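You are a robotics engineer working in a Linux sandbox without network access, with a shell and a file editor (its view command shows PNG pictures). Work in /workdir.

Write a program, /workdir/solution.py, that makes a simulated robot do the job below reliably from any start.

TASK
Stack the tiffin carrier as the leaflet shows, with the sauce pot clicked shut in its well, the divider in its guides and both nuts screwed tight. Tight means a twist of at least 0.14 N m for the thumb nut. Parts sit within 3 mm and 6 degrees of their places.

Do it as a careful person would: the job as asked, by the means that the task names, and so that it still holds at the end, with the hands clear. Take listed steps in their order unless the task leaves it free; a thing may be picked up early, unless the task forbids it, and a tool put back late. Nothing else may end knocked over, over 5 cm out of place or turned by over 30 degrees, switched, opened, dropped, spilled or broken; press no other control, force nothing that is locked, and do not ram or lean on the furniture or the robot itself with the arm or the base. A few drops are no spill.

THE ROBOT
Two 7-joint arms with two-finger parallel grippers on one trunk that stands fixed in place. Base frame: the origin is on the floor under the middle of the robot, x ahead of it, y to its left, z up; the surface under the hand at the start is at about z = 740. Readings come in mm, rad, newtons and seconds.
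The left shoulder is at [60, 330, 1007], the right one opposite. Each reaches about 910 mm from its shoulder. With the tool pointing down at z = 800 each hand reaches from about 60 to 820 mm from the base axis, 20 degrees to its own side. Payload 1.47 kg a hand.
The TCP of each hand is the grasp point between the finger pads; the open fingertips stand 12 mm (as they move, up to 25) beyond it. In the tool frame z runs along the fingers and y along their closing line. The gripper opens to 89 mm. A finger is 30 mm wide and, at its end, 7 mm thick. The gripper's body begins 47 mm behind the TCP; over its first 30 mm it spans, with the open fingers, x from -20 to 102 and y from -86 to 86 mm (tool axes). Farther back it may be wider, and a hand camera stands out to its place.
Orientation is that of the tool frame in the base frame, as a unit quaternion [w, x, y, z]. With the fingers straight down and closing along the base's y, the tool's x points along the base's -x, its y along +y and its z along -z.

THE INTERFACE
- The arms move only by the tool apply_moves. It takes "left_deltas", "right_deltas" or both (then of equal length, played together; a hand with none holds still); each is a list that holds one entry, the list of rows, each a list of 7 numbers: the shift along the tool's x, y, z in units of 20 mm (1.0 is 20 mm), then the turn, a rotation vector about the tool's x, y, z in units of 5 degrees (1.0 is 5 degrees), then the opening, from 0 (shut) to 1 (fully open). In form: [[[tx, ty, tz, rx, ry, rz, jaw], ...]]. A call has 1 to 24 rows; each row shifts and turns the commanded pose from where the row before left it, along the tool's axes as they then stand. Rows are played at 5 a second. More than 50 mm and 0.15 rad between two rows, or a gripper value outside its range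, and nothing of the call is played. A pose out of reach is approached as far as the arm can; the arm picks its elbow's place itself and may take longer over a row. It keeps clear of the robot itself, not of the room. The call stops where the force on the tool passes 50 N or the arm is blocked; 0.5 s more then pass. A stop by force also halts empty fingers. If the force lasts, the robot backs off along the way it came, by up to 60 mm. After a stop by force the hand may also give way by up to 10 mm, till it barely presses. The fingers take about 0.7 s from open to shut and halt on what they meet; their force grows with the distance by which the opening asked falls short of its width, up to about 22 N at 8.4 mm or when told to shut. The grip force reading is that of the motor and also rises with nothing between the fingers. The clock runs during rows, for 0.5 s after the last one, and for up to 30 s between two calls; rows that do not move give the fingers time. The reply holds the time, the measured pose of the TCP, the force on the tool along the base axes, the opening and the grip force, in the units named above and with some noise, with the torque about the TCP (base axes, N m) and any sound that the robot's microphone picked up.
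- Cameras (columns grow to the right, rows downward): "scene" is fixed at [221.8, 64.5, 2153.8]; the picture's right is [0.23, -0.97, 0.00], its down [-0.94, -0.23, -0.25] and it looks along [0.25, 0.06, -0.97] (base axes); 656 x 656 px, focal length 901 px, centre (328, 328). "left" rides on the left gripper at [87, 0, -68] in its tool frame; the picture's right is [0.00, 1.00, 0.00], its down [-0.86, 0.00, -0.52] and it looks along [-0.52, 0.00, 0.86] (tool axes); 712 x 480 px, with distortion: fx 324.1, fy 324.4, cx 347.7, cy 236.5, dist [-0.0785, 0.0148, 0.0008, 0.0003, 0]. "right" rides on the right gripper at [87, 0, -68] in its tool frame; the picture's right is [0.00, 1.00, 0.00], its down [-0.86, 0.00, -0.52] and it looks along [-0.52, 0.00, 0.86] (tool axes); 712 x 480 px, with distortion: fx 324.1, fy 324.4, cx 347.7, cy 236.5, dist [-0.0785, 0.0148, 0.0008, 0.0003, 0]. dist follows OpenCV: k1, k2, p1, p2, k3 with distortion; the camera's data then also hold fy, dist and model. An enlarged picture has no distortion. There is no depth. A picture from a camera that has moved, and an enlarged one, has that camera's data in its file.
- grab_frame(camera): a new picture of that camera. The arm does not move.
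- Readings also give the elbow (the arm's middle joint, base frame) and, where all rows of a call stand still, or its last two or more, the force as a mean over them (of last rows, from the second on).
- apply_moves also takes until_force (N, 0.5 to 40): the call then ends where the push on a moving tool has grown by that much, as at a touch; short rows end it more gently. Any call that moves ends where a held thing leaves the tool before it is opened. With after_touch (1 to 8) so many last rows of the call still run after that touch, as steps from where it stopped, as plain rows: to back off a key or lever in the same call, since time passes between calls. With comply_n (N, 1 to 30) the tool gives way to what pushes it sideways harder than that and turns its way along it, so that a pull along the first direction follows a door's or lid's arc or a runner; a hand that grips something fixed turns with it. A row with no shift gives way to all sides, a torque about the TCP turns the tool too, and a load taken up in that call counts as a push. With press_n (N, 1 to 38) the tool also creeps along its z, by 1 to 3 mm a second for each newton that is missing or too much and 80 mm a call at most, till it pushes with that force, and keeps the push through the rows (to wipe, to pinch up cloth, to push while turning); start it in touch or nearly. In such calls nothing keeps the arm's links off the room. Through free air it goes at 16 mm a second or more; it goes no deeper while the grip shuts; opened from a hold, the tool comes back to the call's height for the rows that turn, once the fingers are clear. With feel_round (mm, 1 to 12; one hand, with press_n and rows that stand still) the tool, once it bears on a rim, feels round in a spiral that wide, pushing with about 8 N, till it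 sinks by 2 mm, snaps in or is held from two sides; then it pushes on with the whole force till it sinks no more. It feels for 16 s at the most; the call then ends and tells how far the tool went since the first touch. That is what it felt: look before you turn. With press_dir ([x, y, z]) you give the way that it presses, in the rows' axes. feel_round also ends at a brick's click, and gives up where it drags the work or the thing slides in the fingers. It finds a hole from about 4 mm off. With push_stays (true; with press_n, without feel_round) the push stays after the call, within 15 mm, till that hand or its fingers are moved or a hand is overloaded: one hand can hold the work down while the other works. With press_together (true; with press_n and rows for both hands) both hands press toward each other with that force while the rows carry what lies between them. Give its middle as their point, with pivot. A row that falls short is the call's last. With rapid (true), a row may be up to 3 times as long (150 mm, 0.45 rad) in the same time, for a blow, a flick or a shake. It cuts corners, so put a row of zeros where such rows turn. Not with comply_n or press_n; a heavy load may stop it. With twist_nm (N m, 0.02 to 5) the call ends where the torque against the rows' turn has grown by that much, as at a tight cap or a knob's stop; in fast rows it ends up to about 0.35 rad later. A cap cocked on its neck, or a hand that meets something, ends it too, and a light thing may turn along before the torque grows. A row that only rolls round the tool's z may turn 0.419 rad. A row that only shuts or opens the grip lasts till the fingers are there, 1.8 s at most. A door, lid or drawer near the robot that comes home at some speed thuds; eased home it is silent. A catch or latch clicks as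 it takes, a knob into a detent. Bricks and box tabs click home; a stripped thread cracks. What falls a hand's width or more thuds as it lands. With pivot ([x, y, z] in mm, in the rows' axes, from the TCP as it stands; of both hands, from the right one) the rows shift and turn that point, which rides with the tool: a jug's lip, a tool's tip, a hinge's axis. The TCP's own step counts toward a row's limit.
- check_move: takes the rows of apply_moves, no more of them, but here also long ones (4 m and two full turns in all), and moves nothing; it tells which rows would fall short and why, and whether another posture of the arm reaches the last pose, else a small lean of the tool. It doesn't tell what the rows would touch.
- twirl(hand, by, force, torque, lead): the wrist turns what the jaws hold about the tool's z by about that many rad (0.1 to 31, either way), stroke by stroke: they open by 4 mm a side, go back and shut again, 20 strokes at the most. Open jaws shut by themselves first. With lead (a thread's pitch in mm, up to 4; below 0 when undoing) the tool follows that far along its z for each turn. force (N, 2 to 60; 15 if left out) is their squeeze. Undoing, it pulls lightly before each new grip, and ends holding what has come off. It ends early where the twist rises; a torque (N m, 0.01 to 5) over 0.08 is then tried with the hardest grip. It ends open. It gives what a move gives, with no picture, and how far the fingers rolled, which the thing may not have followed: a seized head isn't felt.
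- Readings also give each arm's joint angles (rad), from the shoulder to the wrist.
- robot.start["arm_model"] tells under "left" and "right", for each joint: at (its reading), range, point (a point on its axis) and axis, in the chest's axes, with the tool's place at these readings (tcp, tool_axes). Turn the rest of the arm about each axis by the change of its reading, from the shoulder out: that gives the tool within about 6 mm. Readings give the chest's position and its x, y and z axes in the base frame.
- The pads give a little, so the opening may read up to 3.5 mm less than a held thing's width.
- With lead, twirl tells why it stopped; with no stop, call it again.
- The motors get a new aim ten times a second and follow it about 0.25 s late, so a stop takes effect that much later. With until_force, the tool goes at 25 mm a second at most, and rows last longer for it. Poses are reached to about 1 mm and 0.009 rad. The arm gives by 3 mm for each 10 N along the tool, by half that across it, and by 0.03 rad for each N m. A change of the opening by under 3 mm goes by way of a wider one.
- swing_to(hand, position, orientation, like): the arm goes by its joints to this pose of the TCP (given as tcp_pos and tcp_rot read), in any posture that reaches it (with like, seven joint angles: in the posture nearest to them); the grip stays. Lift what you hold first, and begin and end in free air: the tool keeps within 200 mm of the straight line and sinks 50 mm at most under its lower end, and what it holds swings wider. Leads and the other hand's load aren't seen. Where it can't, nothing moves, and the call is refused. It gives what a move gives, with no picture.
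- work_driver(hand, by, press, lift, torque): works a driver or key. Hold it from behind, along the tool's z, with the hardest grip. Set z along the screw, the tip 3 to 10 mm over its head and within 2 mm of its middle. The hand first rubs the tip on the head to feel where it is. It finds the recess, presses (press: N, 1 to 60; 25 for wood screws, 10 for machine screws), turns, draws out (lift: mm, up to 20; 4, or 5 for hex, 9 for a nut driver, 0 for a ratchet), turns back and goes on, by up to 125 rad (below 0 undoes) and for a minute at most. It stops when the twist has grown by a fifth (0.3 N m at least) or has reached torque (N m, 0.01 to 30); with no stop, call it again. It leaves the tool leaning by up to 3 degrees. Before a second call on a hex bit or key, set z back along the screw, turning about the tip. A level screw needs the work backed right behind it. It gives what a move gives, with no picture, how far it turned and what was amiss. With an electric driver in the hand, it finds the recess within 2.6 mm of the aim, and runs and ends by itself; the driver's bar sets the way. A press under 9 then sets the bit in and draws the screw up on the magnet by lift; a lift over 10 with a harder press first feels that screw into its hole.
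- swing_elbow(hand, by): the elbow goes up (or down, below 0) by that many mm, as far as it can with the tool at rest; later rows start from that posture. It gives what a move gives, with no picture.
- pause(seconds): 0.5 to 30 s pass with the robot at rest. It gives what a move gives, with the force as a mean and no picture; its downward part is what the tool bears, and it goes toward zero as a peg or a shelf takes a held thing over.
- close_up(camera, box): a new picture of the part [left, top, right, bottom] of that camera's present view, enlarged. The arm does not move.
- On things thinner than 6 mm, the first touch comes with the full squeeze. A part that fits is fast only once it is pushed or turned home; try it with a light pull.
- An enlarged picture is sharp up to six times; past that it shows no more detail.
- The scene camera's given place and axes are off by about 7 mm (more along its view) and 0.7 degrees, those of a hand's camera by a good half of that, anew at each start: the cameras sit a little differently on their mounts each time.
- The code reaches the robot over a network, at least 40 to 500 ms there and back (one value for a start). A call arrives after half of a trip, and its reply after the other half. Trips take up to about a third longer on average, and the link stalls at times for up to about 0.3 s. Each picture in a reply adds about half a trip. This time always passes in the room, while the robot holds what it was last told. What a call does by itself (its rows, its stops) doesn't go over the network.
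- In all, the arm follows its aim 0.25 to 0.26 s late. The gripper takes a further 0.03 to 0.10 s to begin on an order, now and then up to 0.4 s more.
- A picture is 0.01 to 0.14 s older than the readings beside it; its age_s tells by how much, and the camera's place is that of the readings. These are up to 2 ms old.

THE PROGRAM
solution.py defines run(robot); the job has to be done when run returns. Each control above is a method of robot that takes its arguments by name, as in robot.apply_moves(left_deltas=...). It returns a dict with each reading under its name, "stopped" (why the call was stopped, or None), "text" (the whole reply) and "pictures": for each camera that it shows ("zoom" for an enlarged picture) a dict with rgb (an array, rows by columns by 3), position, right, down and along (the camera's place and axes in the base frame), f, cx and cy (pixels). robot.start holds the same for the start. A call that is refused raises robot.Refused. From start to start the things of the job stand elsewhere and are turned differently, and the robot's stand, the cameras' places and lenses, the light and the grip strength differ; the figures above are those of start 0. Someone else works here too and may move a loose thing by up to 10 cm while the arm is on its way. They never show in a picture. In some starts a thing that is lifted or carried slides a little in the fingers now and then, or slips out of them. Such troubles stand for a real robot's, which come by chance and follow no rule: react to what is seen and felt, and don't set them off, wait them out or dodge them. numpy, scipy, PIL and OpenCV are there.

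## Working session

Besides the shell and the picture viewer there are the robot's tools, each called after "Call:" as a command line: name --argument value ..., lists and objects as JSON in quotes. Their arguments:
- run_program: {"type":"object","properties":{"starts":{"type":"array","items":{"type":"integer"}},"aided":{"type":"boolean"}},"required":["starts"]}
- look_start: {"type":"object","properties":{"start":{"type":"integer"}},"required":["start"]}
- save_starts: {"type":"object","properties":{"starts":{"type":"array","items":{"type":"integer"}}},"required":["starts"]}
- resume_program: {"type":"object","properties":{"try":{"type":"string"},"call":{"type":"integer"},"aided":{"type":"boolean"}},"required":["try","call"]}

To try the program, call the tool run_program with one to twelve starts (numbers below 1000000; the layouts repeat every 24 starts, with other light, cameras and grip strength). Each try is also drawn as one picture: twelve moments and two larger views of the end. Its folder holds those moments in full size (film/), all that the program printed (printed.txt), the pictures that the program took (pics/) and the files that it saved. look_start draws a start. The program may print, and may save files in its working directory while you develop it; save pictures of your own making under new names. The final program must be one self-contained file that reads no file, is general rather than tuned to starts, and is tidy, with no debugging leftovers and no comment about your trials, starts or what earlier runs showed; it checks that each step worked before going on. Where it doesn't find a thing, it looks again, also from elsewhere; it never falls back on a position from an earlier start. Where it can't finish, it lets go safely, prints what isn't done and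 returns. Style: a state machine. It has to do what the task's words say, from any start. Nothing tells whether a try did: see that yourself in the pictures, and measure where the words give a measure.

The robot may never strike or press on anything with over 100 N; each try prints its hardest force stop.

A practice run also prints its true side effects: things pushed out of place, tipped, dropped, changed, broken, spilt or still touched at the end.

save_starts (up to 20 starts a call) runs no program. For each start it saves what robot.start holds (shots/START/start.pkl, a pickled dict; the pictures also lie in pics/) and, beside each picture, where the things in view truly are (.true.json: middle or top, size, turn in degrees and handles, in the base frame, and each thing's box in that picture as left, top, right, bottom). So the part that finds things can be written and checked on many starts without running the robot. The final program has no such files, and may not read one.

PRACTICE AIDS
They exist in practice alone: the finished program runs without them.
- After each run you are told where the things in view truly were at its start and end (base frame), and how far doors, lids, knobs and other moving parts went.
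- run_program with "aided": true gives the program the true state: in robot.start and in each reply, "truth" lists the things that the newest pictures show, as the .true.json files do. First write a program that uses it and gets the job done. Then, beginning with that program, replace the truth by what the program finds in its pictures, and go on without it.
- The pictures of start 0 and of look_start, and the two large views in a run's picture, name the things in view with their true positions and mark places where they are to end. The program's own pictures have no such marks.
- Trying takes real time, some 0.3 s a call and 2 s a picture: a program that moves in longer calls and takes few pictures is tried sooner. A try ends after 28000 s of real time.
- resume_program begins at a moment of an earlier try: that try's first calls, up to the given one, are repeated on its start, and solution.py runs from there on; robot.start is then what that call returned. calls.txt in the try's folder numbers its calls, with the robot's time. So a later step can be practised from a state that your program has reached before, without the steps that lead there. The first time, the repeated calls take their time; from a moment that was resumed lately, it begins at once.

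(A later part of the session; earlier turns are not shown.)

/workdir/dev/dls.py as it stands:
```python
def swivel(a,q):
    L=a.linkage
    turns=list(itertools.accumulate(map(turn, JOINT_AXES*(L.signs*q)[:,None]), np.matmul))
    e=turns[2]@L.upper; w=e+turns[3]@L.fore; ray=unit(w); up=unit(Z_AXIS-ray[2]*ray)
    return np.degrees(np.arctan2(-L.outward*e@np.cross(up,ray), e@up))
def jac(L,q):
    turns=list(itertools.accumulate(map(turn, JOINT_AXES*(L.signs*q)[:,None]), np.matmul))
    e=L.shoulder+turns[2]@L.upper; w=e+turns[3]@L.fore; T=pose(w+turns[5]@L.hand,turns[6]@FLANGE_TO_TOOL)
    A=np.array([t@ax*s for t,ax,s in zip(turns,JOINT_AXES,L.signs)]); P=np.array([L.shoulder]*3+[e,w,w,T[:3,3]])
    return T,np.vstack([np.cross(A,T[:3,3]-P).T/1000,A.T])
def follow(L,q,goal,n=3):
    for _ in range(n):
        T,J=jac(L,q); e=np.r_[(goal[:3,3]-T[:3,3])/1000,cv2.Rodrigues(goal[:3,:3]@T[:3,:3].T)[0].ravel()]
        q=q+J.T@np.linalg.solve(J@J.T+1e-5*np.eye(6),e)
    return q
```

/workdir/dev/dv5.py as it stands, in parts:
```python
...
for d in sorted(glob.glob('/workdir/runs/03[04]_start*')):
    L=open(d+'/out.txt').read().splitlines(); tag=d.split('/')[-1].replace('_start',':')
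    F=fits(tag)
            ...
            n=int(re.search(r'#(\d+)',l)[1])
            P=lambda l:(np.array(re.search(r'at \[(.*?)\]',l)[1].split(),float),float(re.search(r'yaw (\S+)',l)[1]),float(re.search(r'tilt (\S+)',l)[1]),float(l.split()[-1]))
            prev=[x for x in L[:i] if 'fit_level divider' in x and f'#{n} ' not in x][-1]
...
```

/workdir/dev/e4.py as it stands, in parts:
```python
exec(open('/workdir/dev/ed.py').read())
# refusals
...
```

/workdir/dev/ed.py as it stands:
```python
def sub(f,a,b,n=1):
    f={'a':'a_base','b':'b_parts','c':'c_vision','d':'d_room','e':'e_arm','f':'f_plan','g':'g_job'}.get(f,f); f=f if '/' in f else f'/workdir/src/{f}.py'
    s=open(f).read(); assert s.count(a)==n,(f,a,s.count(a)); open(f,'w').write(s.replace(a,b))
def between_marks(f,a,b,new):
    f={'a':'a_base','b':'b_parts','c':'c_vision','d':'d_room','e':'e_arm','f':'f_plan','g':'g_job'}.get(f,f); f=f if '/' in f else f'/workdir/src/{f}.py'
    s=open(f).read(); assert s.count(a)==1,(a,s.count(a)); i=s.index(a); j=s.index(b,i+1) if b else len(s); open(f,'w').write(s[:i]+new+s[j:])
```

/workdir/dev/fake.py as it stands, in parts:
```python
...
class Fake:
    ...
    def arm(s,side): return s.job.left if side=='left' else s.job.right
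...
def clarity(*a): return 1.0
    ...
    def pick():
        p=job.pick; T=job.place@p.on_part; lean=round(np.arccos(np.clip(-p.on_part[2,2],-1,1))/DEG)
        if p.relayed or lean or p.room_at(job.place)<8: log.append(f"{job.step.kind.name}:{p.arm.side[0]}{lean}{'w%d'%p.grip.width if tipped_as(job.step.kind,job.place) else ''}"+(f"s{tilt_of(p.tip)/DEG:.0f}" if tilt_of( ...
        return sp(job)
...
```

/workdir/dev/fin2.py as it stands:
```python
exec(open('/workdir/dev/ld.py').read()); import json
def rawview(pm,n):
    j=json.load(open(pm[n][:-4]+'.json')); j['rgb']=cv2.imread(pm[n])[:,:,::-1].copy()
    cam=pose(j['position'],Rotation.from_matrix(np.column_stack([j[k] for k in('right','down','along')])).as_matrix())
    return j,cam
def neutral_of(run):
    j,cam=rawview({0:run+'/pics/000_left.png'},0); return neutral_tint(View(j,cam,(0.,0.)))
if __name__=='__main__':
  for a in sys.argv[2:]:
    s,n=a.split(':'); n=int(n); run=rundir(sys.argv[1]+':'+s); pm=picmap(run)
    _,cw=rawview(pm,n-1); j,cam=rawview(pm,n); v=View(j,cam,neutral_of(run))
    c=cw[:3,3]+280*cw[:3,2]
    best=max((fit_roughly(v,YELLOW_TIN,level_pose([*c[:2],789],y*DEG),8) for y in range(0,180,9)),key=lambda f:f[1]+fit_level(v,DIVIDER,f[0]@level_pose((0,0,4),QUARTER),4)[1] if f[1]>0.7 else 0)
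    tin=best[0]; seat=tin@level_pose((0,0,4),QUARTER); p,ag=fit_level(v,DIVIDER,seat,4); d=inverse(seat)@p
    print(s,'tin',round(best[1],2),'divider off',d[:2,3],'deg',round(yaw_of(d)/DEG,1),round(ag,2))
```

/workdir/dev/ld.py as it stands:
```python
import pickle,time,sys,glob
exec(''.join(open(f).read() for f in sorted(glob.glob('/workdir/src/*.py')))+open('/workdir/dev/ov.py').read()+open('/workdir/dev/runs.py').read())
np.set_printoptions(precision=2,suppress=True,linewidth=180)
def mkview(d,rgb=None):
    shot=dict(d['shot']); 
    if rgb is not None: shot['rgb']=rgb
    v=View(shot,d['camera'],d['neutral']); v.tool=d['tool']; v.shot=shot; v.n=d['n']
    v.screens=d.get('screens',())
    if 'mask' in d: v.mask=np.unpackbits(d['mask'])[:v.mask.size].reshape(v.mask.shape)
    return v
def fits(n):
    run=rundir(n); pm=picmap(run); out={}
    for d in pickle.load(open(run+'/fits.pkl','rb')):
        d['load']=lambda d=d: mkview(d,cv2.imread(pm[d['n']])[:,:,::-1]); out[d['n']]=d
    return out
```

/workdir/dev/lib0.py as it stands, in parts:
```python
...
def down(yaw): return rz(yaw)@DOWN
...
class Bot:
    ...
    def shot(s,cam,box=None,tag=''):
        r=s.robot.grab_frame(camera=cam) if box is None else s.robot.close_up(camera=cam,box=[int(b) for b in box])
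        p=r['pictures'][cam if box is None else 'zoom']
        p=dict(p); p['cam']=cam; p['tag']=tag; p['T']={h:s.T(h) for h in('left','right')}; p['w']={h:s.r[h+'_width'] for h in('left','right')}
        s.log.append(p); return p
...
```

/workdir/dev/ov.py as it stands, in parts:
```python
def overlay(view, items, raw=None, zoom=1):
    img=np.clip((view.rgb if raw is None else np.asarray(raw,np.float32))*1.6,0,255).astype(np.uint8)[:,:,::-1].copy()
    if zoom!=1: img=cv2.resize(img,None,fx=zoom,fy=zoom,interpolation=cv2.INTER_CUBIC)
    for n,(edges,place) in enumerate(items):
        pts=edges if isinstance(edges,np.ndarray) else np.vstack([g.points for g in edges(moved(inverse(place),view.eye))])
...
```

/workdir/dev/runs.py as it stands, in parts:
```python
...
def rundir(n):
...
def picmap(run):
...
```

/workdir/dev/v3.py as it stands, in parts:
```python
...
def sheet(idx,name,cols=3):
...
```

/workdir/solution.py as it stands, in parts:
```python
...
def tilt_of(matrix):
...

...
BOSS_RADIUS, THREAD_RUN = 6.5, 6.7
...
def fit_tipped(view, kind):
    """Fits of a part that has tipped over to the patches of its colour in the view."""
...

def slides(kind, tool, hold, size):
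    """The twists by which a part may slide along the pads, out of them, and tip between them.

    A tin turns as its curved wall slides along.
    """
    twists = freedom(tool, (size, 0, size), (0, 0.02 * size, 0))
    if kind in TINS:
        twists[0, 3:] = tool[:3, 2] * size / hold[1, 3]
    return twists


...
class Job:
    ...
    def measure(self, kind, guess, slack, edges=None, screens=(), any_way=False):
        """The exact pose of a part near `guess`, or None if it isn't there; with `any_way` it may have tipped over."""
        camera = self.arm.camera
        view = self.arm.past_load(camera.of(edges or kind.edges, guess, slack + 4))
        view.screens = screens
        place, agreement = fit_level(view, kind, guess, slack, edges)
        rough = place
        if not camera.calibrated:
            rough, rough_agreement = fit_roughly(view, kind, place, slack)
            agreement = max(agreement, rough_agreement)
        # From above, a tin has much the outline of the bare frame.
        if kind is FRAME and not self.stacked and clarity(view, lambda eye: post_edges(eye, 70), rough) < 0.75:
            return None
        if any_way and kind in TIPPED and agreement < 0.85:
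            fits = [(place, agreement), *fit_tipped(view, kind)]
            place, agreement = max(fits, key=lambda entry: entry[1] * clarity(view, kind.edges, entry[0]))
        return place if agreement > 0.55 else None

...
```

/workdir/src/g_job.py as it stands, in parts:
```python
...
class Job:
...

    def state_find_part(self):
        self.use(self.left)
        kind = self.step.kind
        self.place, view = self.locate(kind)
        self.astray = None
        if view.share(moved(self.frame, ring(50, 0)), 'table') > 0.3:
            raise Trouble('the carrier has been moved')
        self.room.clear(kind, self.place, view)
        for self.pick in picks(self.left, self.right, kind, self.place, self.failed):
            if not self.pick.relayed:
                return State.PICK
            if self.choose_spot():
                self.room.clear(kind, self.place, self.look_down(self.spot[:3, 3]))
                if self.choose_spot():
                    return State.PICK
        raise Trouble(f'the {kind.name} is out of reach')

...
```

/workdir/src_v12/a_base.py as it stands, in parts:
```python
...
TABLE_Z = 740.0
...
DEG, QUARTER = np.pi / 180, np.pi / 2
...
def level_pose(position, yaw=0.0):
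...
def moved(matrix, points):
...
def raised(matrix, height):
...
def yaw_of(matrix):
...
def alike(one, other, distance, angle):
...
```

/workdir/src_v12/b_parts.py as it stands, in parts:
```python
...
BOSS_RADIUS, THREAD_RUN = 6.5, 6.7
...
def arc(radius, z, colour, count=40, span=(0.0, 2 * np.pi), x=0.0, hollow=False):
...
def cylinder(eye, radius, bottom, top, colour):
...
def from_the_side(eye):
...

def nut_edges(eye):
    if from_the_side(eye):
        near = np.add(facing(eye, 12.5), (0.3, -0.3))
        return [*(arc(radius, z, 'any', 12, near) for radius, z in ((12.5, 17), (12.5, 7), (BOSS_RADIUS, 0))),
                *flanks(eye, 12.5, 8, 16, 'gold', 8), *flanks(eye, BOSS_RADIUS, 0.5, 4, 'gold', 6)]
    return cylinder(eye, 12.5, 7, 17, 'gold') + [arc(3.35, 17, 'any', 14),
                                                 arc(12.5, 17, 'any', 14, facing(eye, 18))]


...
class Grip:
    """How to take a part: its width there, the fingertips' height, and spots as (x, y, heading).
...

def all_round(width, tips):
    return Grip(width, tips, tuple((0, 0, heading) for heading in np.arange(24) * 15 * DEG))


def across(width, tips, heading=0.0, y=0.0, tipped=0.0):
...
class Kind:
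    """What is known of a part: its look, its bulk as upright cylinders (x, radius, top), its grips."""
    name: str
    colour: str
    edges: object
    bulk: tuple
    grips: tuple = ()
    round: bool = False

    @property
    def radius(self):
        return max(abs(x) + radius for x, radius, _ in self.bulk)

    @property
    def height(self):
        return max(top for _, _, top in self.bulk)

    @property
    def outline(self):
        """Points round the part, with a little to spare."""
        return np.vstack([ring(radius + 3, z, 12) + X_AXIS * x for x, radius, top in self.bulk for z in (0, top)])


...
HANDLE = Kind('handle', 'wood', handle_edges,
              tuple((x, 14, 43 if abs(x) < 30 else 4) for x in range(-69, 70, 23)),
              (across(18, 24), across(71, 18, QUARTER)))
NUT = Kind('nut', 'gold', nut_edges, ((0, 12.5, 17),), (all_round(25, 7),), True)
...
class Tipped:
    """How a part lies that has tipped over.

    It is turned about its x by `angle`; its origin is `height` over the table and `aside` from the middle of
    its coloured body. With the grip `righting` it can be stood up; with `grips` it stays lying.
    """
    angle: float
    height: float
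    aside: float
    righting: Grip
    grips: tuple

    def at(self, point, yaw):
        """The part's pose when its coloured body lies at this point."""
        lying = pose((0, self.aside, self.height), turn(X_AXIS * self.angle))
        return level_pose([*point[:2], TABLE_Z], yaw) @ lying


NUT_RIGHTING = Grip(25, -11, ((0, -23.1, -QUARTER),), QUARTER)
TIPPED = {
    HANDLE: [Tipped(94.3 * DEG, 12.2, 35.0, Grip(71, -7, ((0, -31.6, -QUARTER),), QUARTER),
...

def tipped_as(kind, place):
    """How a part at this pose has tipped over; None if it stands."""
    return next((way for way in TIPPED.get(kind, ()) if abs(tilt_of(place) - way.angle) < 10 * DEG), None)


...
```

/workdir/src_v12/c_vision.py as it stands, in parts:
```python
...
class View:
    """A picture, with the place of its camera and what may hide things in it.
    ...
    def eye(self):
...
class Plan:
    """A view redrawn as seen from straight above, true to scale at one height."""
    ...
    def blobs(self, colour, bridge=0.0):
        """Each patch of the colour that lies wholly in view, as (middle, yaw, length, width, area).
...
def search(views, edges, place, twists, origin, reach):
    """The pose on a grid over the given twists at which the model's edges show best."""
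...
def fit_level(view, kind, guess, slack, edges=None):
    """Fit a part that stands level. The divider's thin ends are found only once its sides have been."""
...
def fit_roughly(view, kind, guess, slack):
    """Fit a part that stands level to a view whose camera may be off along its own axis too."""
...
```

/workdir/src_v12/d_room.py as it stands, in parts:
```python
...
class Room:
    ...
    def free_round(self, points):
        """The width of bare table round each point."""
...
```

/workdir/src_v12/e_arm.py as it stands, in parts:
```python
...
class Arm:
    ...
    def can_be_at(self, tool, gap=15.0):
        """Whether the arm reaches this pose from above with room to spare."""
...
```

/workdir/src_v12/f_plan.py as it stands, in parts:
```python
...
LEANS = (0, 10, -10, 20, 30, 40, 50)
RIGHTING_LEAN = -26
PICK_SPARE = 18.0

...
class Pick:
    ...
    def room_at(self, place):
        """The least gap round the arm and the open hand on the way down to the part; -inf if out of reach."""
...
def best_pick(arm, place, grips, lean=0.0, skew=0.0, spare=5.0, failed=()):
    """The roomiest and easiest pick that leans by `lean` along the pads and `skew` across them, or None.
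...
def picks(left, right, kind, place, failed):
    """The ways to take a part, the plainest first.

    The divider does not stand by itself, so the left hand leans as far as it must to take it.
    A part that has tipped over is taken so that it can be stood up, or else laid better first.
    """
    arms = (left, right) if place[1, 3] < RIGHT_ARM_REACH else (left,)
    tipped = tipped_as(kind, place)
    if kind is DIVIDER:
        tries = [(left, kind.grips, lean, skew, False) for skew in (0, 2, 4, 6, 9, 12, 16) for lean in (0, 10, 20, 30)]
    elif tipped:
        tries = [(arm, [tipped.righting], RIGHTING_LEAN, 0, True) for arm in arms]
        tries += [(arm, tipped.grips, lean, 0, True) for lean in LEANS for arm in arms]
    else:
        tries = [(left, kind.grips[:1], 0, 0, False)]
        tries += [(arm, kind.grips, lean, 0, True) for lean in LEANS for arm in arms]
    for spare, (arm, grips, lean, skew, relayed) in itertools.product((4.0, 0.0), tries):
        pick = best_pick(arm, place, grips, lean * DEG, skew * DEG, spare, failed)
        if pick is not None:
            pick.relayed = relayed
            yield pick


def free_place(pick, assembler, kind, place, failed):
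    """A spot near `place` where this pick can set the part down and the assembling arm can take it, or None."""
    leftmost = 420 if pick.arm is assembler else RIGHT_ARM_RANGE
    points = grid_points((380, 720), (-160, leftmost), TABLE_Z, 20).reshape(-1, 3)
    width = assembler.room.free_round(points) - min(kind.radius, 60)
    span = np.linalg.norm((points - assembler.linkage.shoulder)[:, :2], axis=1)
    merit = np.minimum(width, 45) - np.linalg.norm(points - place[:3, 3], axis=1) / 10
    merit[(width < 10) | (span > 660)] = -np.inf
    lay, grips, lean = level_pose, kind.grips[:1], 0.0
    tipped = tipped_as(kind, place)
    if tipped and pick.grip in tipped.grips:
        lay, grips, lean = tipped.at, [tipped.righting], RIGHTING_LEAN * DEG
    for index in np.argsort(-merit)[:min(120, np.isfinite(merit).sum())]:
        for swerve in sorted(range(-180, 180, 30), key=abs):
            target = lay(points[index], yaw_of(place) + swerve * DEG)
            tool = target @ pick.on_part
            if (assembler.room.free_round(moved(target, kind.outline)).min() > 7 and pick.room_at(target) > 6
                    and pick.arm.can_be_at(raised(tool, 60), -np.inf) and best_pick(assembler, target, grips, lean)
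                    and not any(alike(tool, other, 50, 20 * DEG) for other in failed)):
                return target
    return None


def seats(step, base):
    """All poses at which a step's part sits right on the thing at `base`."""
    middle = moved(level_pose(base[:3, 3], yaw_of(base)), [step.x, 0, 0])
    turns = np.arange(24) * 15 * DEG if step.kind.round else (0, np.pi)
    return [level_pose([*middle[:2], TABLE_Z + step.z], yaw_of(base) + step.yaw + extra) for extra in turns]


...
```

```bash
cd /workdir; cat > /tmp/e5.py <<'EOF'
exec(open('/workdir/dev/ed.py').read())
sub('b','''def nut_edges(eye):
    if from_the_side(eye):
''','''def nut_edges(eye):
    if not from_the_side(-eye):
        return [*cylinder(eye * [1, 1, -1], 12.5, 17, 7, 'gold'), arc(BOSS_RADIUS, 0, 'any', 40), arc(4, 0, 'any', 14)]
    if from_the_side(eye):
''')
sub('b','''    its coloured body. With the grip `righting` it can be stood up; with `grips` it stays lying.
    """
''','''    its coloured body. With `grips` it stays as it lies. With the grip `righting`, at this `lean`, it can be
    given a quarter turn, after which it stands, or lies as `then` says.
    """
''')
sub('b','''    grips: tuple

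    def at(''','''    grips: tuple
    lean: float = -26.0
    then: 'Tipped' = None

    def at(''')
between_marks('b','TIPPED = {','\n\n\ndef tipped_as','''NUT_ON_EDGE = Tipped(QUARTER, 12.5, 8.5, NUT_RIGHTING,
                     (across(25, -10, QUARTER, -12, QUARTER), across(17, -10, 0, -8.5, QUARTER)))
NUT_ASLANT = Tipped(49 * DEG, 5.0, 8.5, NUT_RIGHTING, (across(25, -2.5, QUARTER, -9, 49 * DEG),))
NUT_UPSIDE_DOWN = Tipped(np.pi, 17.0, 0.0, all_round(25, -15.5, np.pi, 1.5), (all_round(25, -15, np.pi),),
                         64.0, NUT_ON_EDGE)
TIPPED = {
    HANDLE: [Tipped(94.3 * DEG, 12.2, 35.0, Grip(71, -7, ((0, -31.6, -QUARTER),), QUARTER),
                    (across(71, -6, QUARTER, -32, QUARTER), across(43, -5, 0, -21.5, QUARTER)))],
    NUT: [NUT_ON_EDGE, NUT_ASLANT, NUT_UPSIDE_DOWN],
}''')
sub('b','''def all_round(width, tips):
    return Grip(width, tips, tuple((0, 0, heading) for heading in np.arange(24) * 15 * DEG))''','''def all_round(width, tips, tipped=0.0, ahead=0.0):
    spots = [(ahead * np.cos(heading), ahead * np.sin(heading), heading) for heading in np.arange(24) * 15 * DEG]
    return Grip(width, tips, tuple(spots), tipped)''')
sub('f','RIGHTING_LEAN = -26\n','')
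sub('f','[tipped.righting], RIGHTING_LEAN, 0, True)','[tipped.righting], tipped.lean, 0, True)')
between_marks('f','    lay, grips, lean = level_pose, kind.grips[:1], 0.0','\n\n\ndef seats','''    lay, grips, lean, spin = level_pose, kind.grips[:1], 0.0, np.eye(4)
    lying = tipped_as(kind, place)
    if lying and pick.grip is lying.righting:
        lying = lying.then
        if lying:
            # The quarter turn is made about the closing line, wherever round the part that lies.
            spin = level_pose((0, 0, 0), -np.arctan2(pick.on_part[1, 1], pick.on_part[0, 1]))
    if lying:
        lay, grips, lean = lying.at, [lying.righting], lying.lean * DEG
    for index in np.argsort(-merit)[:min(120, np.isfinite(merit).sum())]:
        for swerve in sorted(range(-180, 180, 30), key=abs):
            laid = lay(points[index], yaw_of(place) + swerve * DEG)
            target, tool = laid @ spin, laid @ spin @ pick.on_part
            if (assembler.room.free_round(moved(target, kind.outline)).min() > 7 and pick.room_at(target) > 6
                    and pick.arm.can_be_at(raised(tool, 60), -np.inf) and best_pick(assembler, laid, grips, lean)
                    and not any(alike(tool, other, 50, 20 * DEG) for other in failed)):
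                return target
    return None''')
EOF
python3 /tmp/e5.py; cat dev/x7.py; sed -n 1,200p dev/fake.py | cut -c1-220 | head -90
cat > dev/nu1.py <<'EOF'
import sys; sys.argv=sys.argv[:1]
exec(open('/workdir/dev/fin2.py').read())
run=rundir('036:179'); pm=picmap(run); nt=neutral_of(run); ims=[]
for n in (751,757,786,792,797):
    j,cam=rawview(pm,n); v=View(j,cam,nt)
    mid=Plan(v,TABLE_Z+12,0.5).blobs('gold'); mid=list(mid)[0][0]
    out=[]
    for g in (level_pose([*mid[:2],740]),NUT_UPSIDE_DOWN.at(mid,0)):
        p,a=fit_roughly(v,NUT,g,6); out.append((p[:3,3],round(a,2),round(float(clarity(v,nut_edges,p)),2))); ims.append(overlay(v,[(nut_edges,p)],j['rgb']))
    print(n,out)
sheet(ims,'/workdir/dev/o.png',4,460)
EOF
python3 dev/nu1.py
```

```text
# practice only (aided): who turns when the nut is tightened
def probe(job,tag,n=2):
    a=job.arm; v=[]
    for _ in range(n): a.call('pause',seconds=0.5); v.append(a.reading('ft_torque')[2])
    SPY.grab_frame(camera='left'); nut=true_of(NUT,job.seat[:3,3]); fr=true_of(FRAME,job.seat[:3,3]); h=true_of(HANDLE,job.seat[:3,3])
    g=lambda t,k='yaw': t[k] if t else np.nan
    print(f'PROBE {tag} hand {yaw_of(a.tool)/DEG:.1f} nut {g(nut)} frame {g(fr)} handle {g(h)} rel {wrap(g(nut)-g(fr),360)} M {np.mean(v):.3f} w {a.width} grip {a.reading("grasp_force")} z {g(nut,"centre")}')
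    return g(nut)-g(fr)
def regrip(job,middle,at):
    a=job.arm; a.grip(31); a.roll(middle,at,0.4); a.grip(0)
def run_down(job,limit):
    arm=job.arm; height,middle=job.height_over(job.seat),arm.aim; job.released,arm.load=arm.load,None
    for _ in range(30):
        stiff=arm.roll(middle,HALF_STROKE,0.14 if height>0.8 else 0.06,twist_nm=TWIST_SNUG)
        if height<1.5: probe(job,f'stroke stiff={stiff}')
        nut=job.free_nut(height-0.3); height=nut[2,3]-job.seat[2,3]; print('HEIGHT',height)
        sunk=(arm.tool@job.released.hold)[2,3]-nut[2,3]
        if sunk>1: arm.glide(raised(arm.aim,-sunk))
        arm.roll(middle,-HALF_STROKE,0.4); arm.grip(0)
        if stiff or height<limit: return middle
def undo(job,middle,n=16):
    regrip(job,middle,0.8); probe(job,'shut')
    for k in range(1,n+1): job.arm.roll(middle,0.8-0.06*k,0.07); probe(job,'undo')
def loosen(job,middle):
    regrip(job,middle,0.8); job.arm.roll(middle,-0.6,0.06); probe(job,'loosened'); regrip(job,middle,-1.2)
def twirl(job,**k):
    job.arm.call('twirl',hand='left',lead=1.0,**k); job.arm.opening=job.arm.width; probe(job,f'twirl{k}',1)
def screw(job):
    arm=job.arm
    if len(job.stacked)==8:
        middle=run_down(job,0.25); rels=[]
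        for _ in range(4):
            for a in np.arange(-11,13)*0.1:
                arm.roll(middle,a,0.06); rels.append(probe(job,'inc'))
                if len(rels)>10 and abs(wrap(rels[-1]-rels[-11],360))<3: break
            else: regrip(job,middle,-1.2); continue
            break
        undo(job,middle); regrip(job,middle,-1.2)
        arm.roll(middle,1.2,0.14,twist_nm=0.15); probe(job,'fast stop'); regrip(job,middle,-1.2)
        arm.roll(middle,0,0.06,twist_nm=0.15); probe(job,'slow stop'); regrip(job,middle,-1.2)
        arm.roll(middle,-0.4,0.06); probe(job,'plain 0.8'); regrip(job,middle,-1.2)
        arm.roll(middle,-0.4,0.14); probe(job,'fast plain 0.8')
        loosen(job,middle); arm.roll(middle,1.2,0.06,twist_nm=0.12); probe(job,'slow stop 0.12'); regrip(job,middle,-1.2)
        for _ in range(5): arm.roll(arm.aim,0.25,0.06); probe(job,'short 0.25'); arm.grip(31); arm.grip(0)
    else:
        middle=run_down(job,-5); regrip(job,middle,0); probe(job,'shut')
        twirl(job,by=1.5,force=15,torque=0.22); twirl(job,by=1.5,force=15,torque=0.22)
        undo(job,middle); regrip(job,middle,0)
        twirl(job,by=3,force=15,torque=0.22); twirl(job,by=1,force=60,torque=0.3)
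        arm.grip(0)
    nut=job.free_nut(0); arm.glide(arm.aim@pose((0,0,-45)),step=12); job.step_done(nut)
    return State.FIND_CARRIER if len(job.stacked)<len(STEPS) else State.FINISH
Job.state_screw=screw
"""Kinematic stand-in: ideal arm, truth instead of vision. python3 dev/fake.py [starts]"""
exec(open('/workdir/dev/ld.py').read()+open('/workdir/dev/lj.py').read()+open('/workdir/dev/dls.py').read())
import io,contextlib,traceback
NAMES={'tiffin frame':FRAME,'green tiffin tin':GREEN_TIN,'yellow tiffin tin':YELLOW_TIN,'pink tiffin tin':PINK_TIN,'divider':DIVIDER,'sauce pot':POT,'sauce pot stopper':STOPPER,'tiffin lid':LID,'tiffin handle':HANDLE,'th
class Refused(Exception): pass
class Fake:
    Refused=Refused
    def __init__(s,n,jitter=0):
        s.start=pickle.load(open(f'/workdir/shots/{n}/start.pkl','rb')); s.v=dict(s.start); s.v['text']=''; s.v['stopped']=None; s.t=0; s.calls=0; s.pics=0; s.held=None; s.notes=[]; s.worst={}
        s.things=[]
        for t in truth(n):
            k=NAMES.get(t['name']) or Kind(t['name'],'',None,((0,25,t['size'][2]),) if 'holder' not in t['name'] else ((-20,24,16),(20,24,16)))
            s.things.append([k,level_pose([*t['centre'][:2],t['foot_top_z'][0]],t['yaw']*DEG)])
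        s.small=np.zeros((8,8,3),np.uint8)
    def arm(s,side): return s.job.left if side=='left' else s.job.right
    def put(s,side,T,q):
        s.v=dict(s.v); s.v[side+'_tcp_pos']=T[:3,3]; s.v[side+'_tcp_rot']=np.roll(Rotation.from_matrix(T[:3,:3]).as_quat(),1); s.v[side+'_joint angles']=q; s.v['stopped']=None
        if s.held: s.held[0][1]=T@s.held[1]
    def pause(s,seconds): s.t+=seconds+.6; s.calls+=1; s.v=dict(s.v,stopped=None,left_ft_torque=[0,0,.3]); return s.v
    def swing_to(s,hand,position,orientation,like):
        s.t+=4; s.calls+=1; s.put(hand,pose(position,Rotation.from_quat(np.roll(orientation,-1)).as_matrix()),np.array(like)); return s.v
    def apply_moves(s,left_deltas=None,right_deltas=None,until_force=None,**k):
        side='left' if left_deltas else 'right'; a=s.arm(side); T=a.tool; q=a.reading('joint angles'); s.calls+=1; s.t+=.8; stop=None
        for r in (left_deltas or right_deltas)[0]:
            s.t+=.2; T=T@pose(np.array(r[:3])*20,turn(np.array(r[3:6])*5*DEG))
            assert np.linalg.norm(r[:3])*20<=50 and np.linalg.norm(r[3:6])*5*DEG<=(.15 if any(r[:5]) else .419),r
            if 'twist_nm' in k and (T@s.job.released.hold)[2,3]<s.job.seat[2,3]+1.05: stop='twist'; break
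            if until_force and s.held:
                floor=s.job.seat[2,3]+THREAD_RUN*(s.held[0][0] is NUT) if s.job.state in(State.ENTER,State.SEAT,State.SCREW) else s.job.spot[2,3] if s.job.state is State.SET_DOWN else TABLE_Z
                z=(T@s.held[1])[2,3]
                if z<floor: T=raised(T,floor-z); stop='touch'; break
            if np.any(r[:6]):
                p=a.posture(T)
                if p is None: s.notes.append(f'unreachable row {s.job.state.name} {s.job.step.kind.name} {T[:3,3].round()} stretch {a.linkage.stretch(T):.0f}')
                q=follow(a.linkage,follow(a.linkage,q,between(a.linkage.forward(q)[0],T,.5),1),T,2)
                m=dict(arm=a.arm_gap([q]),limit=np.minimum(q-a.linkage.low,a.linkage.high-q).min()*100)
                if side=='left': m.update(sw=swivel(a,q),wall=a.wall_gap(q))
                for kk,vv in m.items():
                    if vv<s.worst.get(kk,(1e9,))[0]: s.worst[kk]=(round(vv),f'{side[0]} {s.job.state.name[:6]}{len(s.job.stacked)} {T[:3,3].round()}')
        s.put(side,T,q); w=r[6]*89
        if w==0 and not s.held and s.job.state is State.PICK:
            th=min((t for t in s.things if t[0] is s.job.step.kind),key=lambda t:np.linalg.norm(t[1][:3,3]-T[:3,3])); th[1]=th[1]@s.job.pick.tip; s.held=(th,inverse(T)@th[1],s.job.pick.grip.width)
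        if w>0: s.held=None
        s.v[side+'_width']=s.held[2] if s.held else max(w,25*(s.job.state is State.SCREW)); s.v['stopped']=stop; return s.v
    def grab_frame(s,camera): s.pics+=1; return {'pictures':{camera:s.start['pictures'][camera]}}
    def close_up(s,camera,box): s.pics+=1; return {'pictures':{'zoom':s.start['pictures'][camera]}}
_table=Room._table
def fake_table(room,view):
    if R.job.state is State.SURVEY and R.calls==0: return _table(room,view)
    c=room.cells; seen=view.shows(c); free=(c[...,1]<room.wall_y)&~((c[...,0]>850)&(c[...,1]>-20))
    for k,P in R.things:
        if R.held and R.held[0][1] is P: continue
        for x,r,top in k.bulk:
            for z in np.linspace(0,top,max(2,int(top/10))):
                m=moved(P,[x,0,z]); sc=(view.eye[2]-TABLE_Z)/(view.eye[2]-m[2]); free&=np.linalg.norm(c-(view.eye+sc*(m-view.eye)),axis=-1)>sc*r
    return seen,seen&free
Room._table=fake_table
def spot(view,kind): return [P for k,P in R.things if k is kind and (P[2,3]<746 or tipped_as(k,P)) and view.shows(moved(P,[[0,0,10]]),20)[0]]
def spot_carrier(view,top): return spot(view,FRAME)
def fit(views,edges,guess,*a): return guess,1.0
def calibrate(views,tin): R.notes.append(f'cal{len(views)}') if len(views)<6 else 0; return 1.0
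def tin_colour(view,place,least=0): return min((t for t in R.things if t[0] in TINS),key=lambda t:np.linalg.norm(t[1][:3,3]-place[:3,3]))[0]
View.share=lambda *a:0.0
def clarity(*a): return 1.0
def go(n,mod=None):
    global R
    R=Fake(n)
    if mod: mod(R)
    job=R.job=Job(R); log=[]
    sp=Job.state_pick
    def pick():
        p=job.pick; T=job.place@p.on_part; lean=round(np.arccos(np.clip(-p.on_part[2,2],-1,1))/DEG)
        if p.relayed or lean or p.room_at(job.place)<8: log.append(f"{job.step.kind.name}:{p.arm.side[0]}{lean}{'w%d'%p.grip.width if tipped_as(job.step.kind,job.place) else ''}"+(f"s{tilt_of(p.tip)/DEG:.0f}" if tilt_of(
        return sp(job)
    job.state_pick=pick
    out=io.StringIO(); t=time.process_time()
    with contextlib.redirect_stdout(out):
        try: job.run()
        except Exception: print('X:',traceback.format_exc())
    bad=[l for l in out.getvalue().splitlines() if not l.startswith(('height','entered','slid','nut height'))]
    print(n,f'done {len(job.stacked)} t{R.t:.0f} calls {R.calls} pics {R.pics} cpu {time.process_time()-t:.0f}',' '.join(log)); 
    print('      ',' | '.join(f'{k} {v[0]} {v[1]}' for k,v in R.worst.items()))
    for l in list(dict.fromkeys(bad))[:14]+list(dict.fromkeys(R.notes))[:4]: print('      ',l)
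    sys.stdout.flush()
if __name__=='__main__':
    for n in map(int,sys.argv[1:]): go(n)
751 [(array([577.85,  17.76, 736.18]), np.float64(1.0), 2.16), (array([577.81,  17.74, 760.31]), np.float64(0.52), 1.05)]
757 [(array([575.37,  19.27, 736.16]), np.float64(1.0), 1.78), (array([575.39,  19.31, 760.12]), np.float64(0.78), 1.15)]
786 [(array([538.44, -18.3 , 729.62]), np.float64(1.0), 2.45), (array([538.4 , -18.19, 754.43]), np.float64(0.57), 1.91)]
792 [(array([536.25, -16.36, 729.12]), np.float64(0.93), 1.72), (array([536.23, -16.26, 753.18]), np.float64(0.7), 1.72)]
797 [(array([539.09, -16.78, 733.45]), np.float64(0.82), 1.29), (array([536.18, -17.12, 753.45]), np.float64(0.74), 1.58)]
```

View /workdir/dev/o.png

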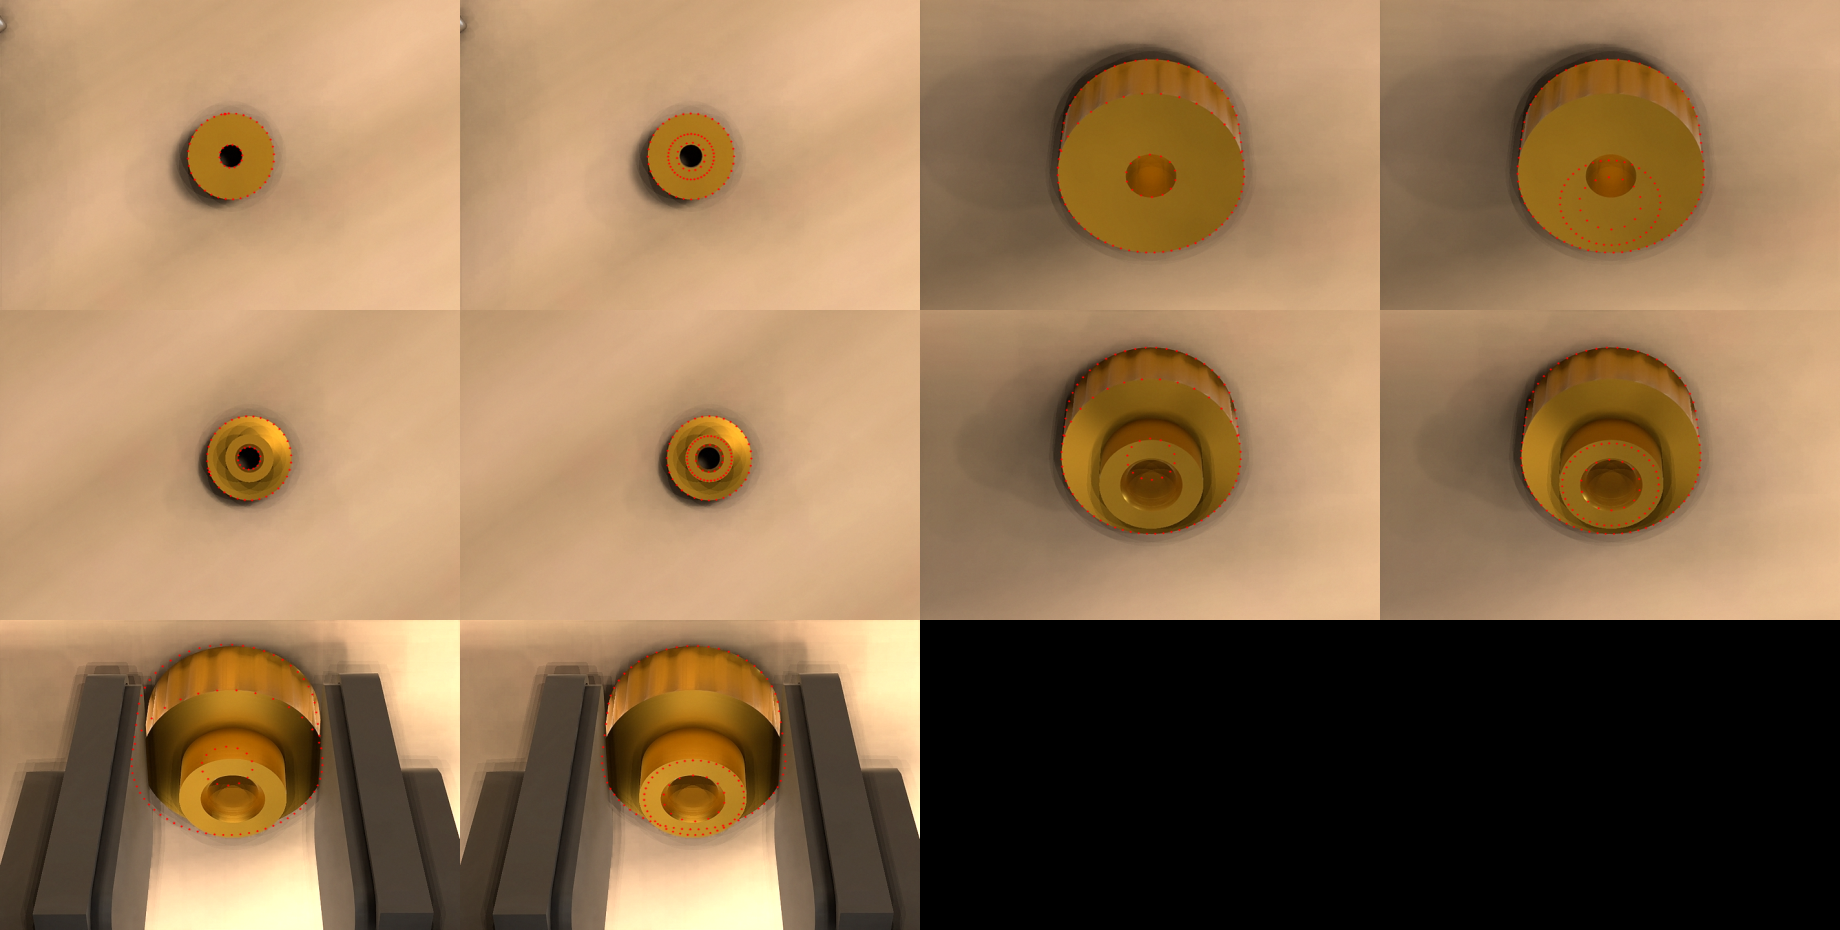

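```bash
cd /workdir; grep -n "BOSS_RADIUS" src/*.py | cut -c1-140; cat > dev/nu2.py <<'EOF'
import sys; sys.argv=sys.argv[:1]
exec(open('/workdir/dev/fin2.py').read()); import re
run=rundir('036:179'); pm=picmap(run); nt=neutral_of(run)
for n in (751,757,786,792):
    j,cam=rawview(pm,n); v=View(j,cam,nt)
    mid=list(Plan(v,TABLE_Z+12,0.5).blobs('gold'))[0][0]
    body=lambda eye: cylinder(eye*[1,1,-1],12.5,17,7,'gold')
    p,a=fit_roughly(v,Kind('n','gold',body,NUT.bulk,(),True),NUT_UPSIDE_DOWN.at(mid,0),6)
    print(n,p[:3,3],a,' '.join(f'{r:.1f}:{clarity(v,lambda e:[arc(r,0,"any",40)],p):.2f}' for r in (3.3,3.8,4,4.2,4.4,5.5,6.5,6.8,7,7.2,7.5)))
vals=[]
for d in sorted(glob.glob('/workdir/runs/0[23]*_start*/fits.pkl')):
    d=d[:-9]; tag=d.split('/')[-1].replace('_start',':')
    if int(tag[:3])<26: continue
    st=None; ns=[]
    for l in open(d+'/out.txt'):
        if l.startswith('=='): st=l.split()[1]
        if st=='state_find_part' and 'nut_edges' in l and float(l.split()[-1])>0.55: ns.append((int(re.search(r'#(\d+)',l)[1]),np.array(re.search(r'at \[(.*?)\]',l)[1].split(),float)))
    if not ns: continue
    F=fits(tag)
    for n,p in ns:
        try: v=F[n]['load']()
        except Exception as e: continue
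        q,a=fit_level(v,NUT,NUT_UPSIDE_DOWN.at(p,0),4); vals.append((round(float(clarity(v,lambda e:[arc(7,0,"any",40)],q)),2),tag,n))
vals.sort(); print(len(vals),vals[len(vals)//2],vals[-12:])
EOF
python3 dev/nu2.py
```

```text
src/b_parts.py:10:BOSS_RADIUS, THREAD_RUN = 6.5, 6.7
src/b_parts.py:105:        return [*cylinder(eye * [1, 1, -1], 12.5, 17, 7, 'gold'), arc(BOSS_RADIUS, 0, 'any', 40), arc(4, 0, 'any', 14)]
src/b_parts.py:108:        return [*(arc(radius, z, 'any', 12, near) for radius, z in ((12.5, 17), (12.5, 7), (BOSS_RADIUS, 0))),
src/b_parts.py:109:                *flanks(eye, 12.5, 8, 16, 'gold', 8), *flanks(eye, BOSS_RADIUS, 0.5, 4, 'gold', 6)]
751 [577.85  17.76 760.36] 1.0 3.3:3.10 3.8:2.09 4.0:1.25 4.2:0.56 4.4:0.20 5.5:0.15 6.5:0.14 6.8:0.14 7.0:0.14 7.2:0.14 7.5:0.14
757 [575.35  19.24 760.12] 1.0 3.3:0.25 3.8:0.25 4.0:0.25 4.2:0.26 4.4:0.26 5.5:0.35 6.5:0.35 6.8:0.35 7.0:0.40 7.2:0.48 7.5:0.54
786 [538.45 -18.29 753.77] 1.0 3.3:2.65 3.8:2.25 4.0:2.27 4.2:2.27 4.4:2.27 5.5:0.16 6.5:1.51 6.8:1.93 7.0:1.94 7.2:1.94 7.5:1.62
792 [536.24 -16.34 753.09] 1.0 3.3:1.21 3.8:1.72 4.0:1.77 4.2:1.74 4.4:1.64 5.5:0.18 6.5:1.24 6.8:2.01 7.0:2.02 7.2:2.03 7.5:1.55
27 (0.14, '030:142', 784) [(0.15, '029:0', 300), (0.15, '029:14', 213), (0.15, '029:3', 361), (0.15, '029:7', 246), (0.15, '029:7', 363), (0.15, '030:141', 762), (0.15, '030:142', 571), (0.16, '029:3', 241), (1.07, '029:7', 300), (1.12, '029:3', 300), (1.29, '029:118', 437), (2.1, '029:111', 287)]
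```

```bash
cd /workdir; cat > /tmp/e6.py <<'EOF'
exec(open('/workdir/dev/ed.py').read())
sub('b','BOSS_RADIUS, THREAD_RUN = 6.5, 6.7','BOSS_RADIUS, THREAD_RUN = 7.0, 6.7')
sub('b',"""        return [*cylinder(eye * [1, 1, -1], 12.5, 17, 7, 'gold'), arc(BOSS_RADIUS, 0, 'any', 40), arc(4, 0, 'any', 14)]""",
"""        return [*cylinder(eye * [1, 1, -1], 12.5, 17, 7, 'gold'), arc(BOSS_RADIUS, 0, 'any'), arc(4.1, 0, 'any', 14)]""")
sub('c','''def slides(kind''','''def shows_boss(view, point):
    """Whether the nut at this point shows its boss; from above, nothing else tells that it lies upside down."""
    place = fit_level(view, NUT, NUT_UPSIDE_DOWN.at(point, 0), 5)[0]
    return clarity(view, lambda eye: [arc(BOSS_RADIUS, 0, 'any')], place) > 1


def slides(kind''')
sub('g','''        if any_way and kind in TIPPED and agreement < 0.85:
''','''        if any_way and kind is NUT and shows_boss(view, place[:3, 3]):
            agreement = 0.0
        if any_way and kind in TIPPED and agreement < 0.85:
''')
EOF
python3 /tmp/e6.py
cat > dev/nu3.py <<'EOF'
import sys; sys.argv=sys.argv[:1]
exec(open('/workdir/dev/fin2.py').read()); import re
ims=[]
def classify(v,p,tag):
    place,ag=fit_level(v,NUT,level_pose([*p[:2],740]),10); b=shows_boss(v,place[:3,3]); a0=ag
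    if b: ag=0
    if ag>=0.85: return
    t=time.time(); F=[(place,ag),*fit_tipped(v,NUT)]; sc={}
    for q,a in F: k=round(tilt_of(q)/DEG); sc[k]=max(sc.get(k,0),round(float(a*clarity(v,nut_edges,q)),2))
    q,a=max(F,key=lambda e:e[1]*clarity(v,nut_edges,e[0])); print(tag,round(a0,2),b,sc,round(a,2),round(time.time()-t,1))
    ims.append(overlay(v,[(nut_edges,q)],v.shot['rgb'])[120:360,236:476])
for d in sorted(glob.glob('/workdir/runs/029_start*')):
    tag=d.split('/')[-1].replace('_start',':'); st=None; F=fits(tag)
    for l in open(d+'/out.txt'):
        if l.startswith('=='): st=l.split()[1]
        if st=='state_find_part' and 'nut_edges' in l:
            n=int(re.search(r'#(\d+)',l)[1]); classify(F[n]['load'](),np.array(re.search(r'at \[(.*?)\]',l)[1].split(),float),f'{tag} {n}')
sheet(ims,'/workdir/dev/o.png',6,300)
EOF
python3 dev/nu3.py; tail -32 runs/029_start111/solution.py | cut -c1-240; cat runs/029_start111/printed.txt | cut -c1-150; grep -l "TIPPED" dev/m*.py dev/t4*.py
```

```text
029:111 287 0.75 True {0: 0, 90: 0.9, 49: 0.82, 180: 2.21} 1.0 1.1
029:118 437 0.56 True {0: 0, 90: 1.71, 49: 0.44, 180: 0.55} 0.95 1.2
029:14 246 0.42 True {0: 0, 90: 1.96, 49: 0.46, 180: 0.41} 0.98 1.3
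029:3 300 0.61 True {0: 0, 90: 1.81, 49: 0.44, 180: 0.49} 0.98 1.2
029:3 329 0.42 False {0: 0.37, 90: 1.77, 49: 0.42, 180: 0.38} 0.97 1.2
029:7 300 0.61 True {0: 0, 90: 1.55, 49: 0.38, 180: 0.47} 0.92 1.1
029:7 330 0.48 False {0: 0.38, 90: 1.53, 49: 0.38, 180: 0.5} 0.89 1.0
                arm.lower(raised(tool, -12), 3, 3); arm.glide(raised(arm.aim, 2)); job.note_sighting(kind, p); job.let_go(18); return True
    print('!! no spot'); job.set_down(job.place); return False
def relay(job, kind, rng):
    pick = take(job, kind, lambda p: TIPPED[kind].grips if lies(p) else None, LEANS)
    if pick is None: print('!! no relay'); return
    for p in points_for(job, kind, rng, pick.arm):
        for y in rng.permutation(np.arange(0, 360, 20))[:4]:
            target = TIPPED[kind].at(p, y*DEG)
            if pick.room_at(target) > 6 and pick.arm.can_be_at(raised(target @ pick.on_part, 60), -np.inf):
                job.set_down(target); return
    job.set_down(job.place)
def exp(job):
    rng = np.random.default_rng(int(abs(job.left.tool[1,3])*10))
    until(job, lambda: job.state is State.FIND_PART)
    for index in (7, 8):
        Job.step = property(lambda s: STEPS[index]); kind = STEPS[index].kind
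        job.troubles, job.failed, job.state = 0, [], State.FIND_PART
        until(job, lambda: job.state is State.PICK and not job.pick.relayed)
        try:
            if not tip_over(job, kind, rng): continue
            if rng.random() < 0.6: relay(job, kind, rng)
            job.state = State.FIND_PART
        except Trouble as t:
            print('!! exp trouble', t); job.state = State.RECOVER
        while until(job, lambda: job.state is State.PICK):
            say_truth(job, kind, 'pick')
            if not job.pick.relayed: break
            try: job.state = job.state_pick()
            except Trouble as t: job.state = job.after(t)
        print('!! END', kind.name, job.state.name)
    job.arm.park()
EXPERIMENT=exp
t est [517.3 217.1 740. ] yaw 90 tilt 0 true ([517.0, 217.0, 748.0], -74.0, 0)
!!  found nut est [ 558.3 -120.6  740. ] yaw 90 tilt 0 true ([559.0, -120.0, 748.0], 112.0, 180)
!! no relay
!!  pick nut est [ 559.  -120.7  740. ] yaw 90 tilt 0 true ([559.0, -120.0, 748.0], 112.0, 180)
!! END nut PICK

dev/mc2.py
dev/t42.py
```

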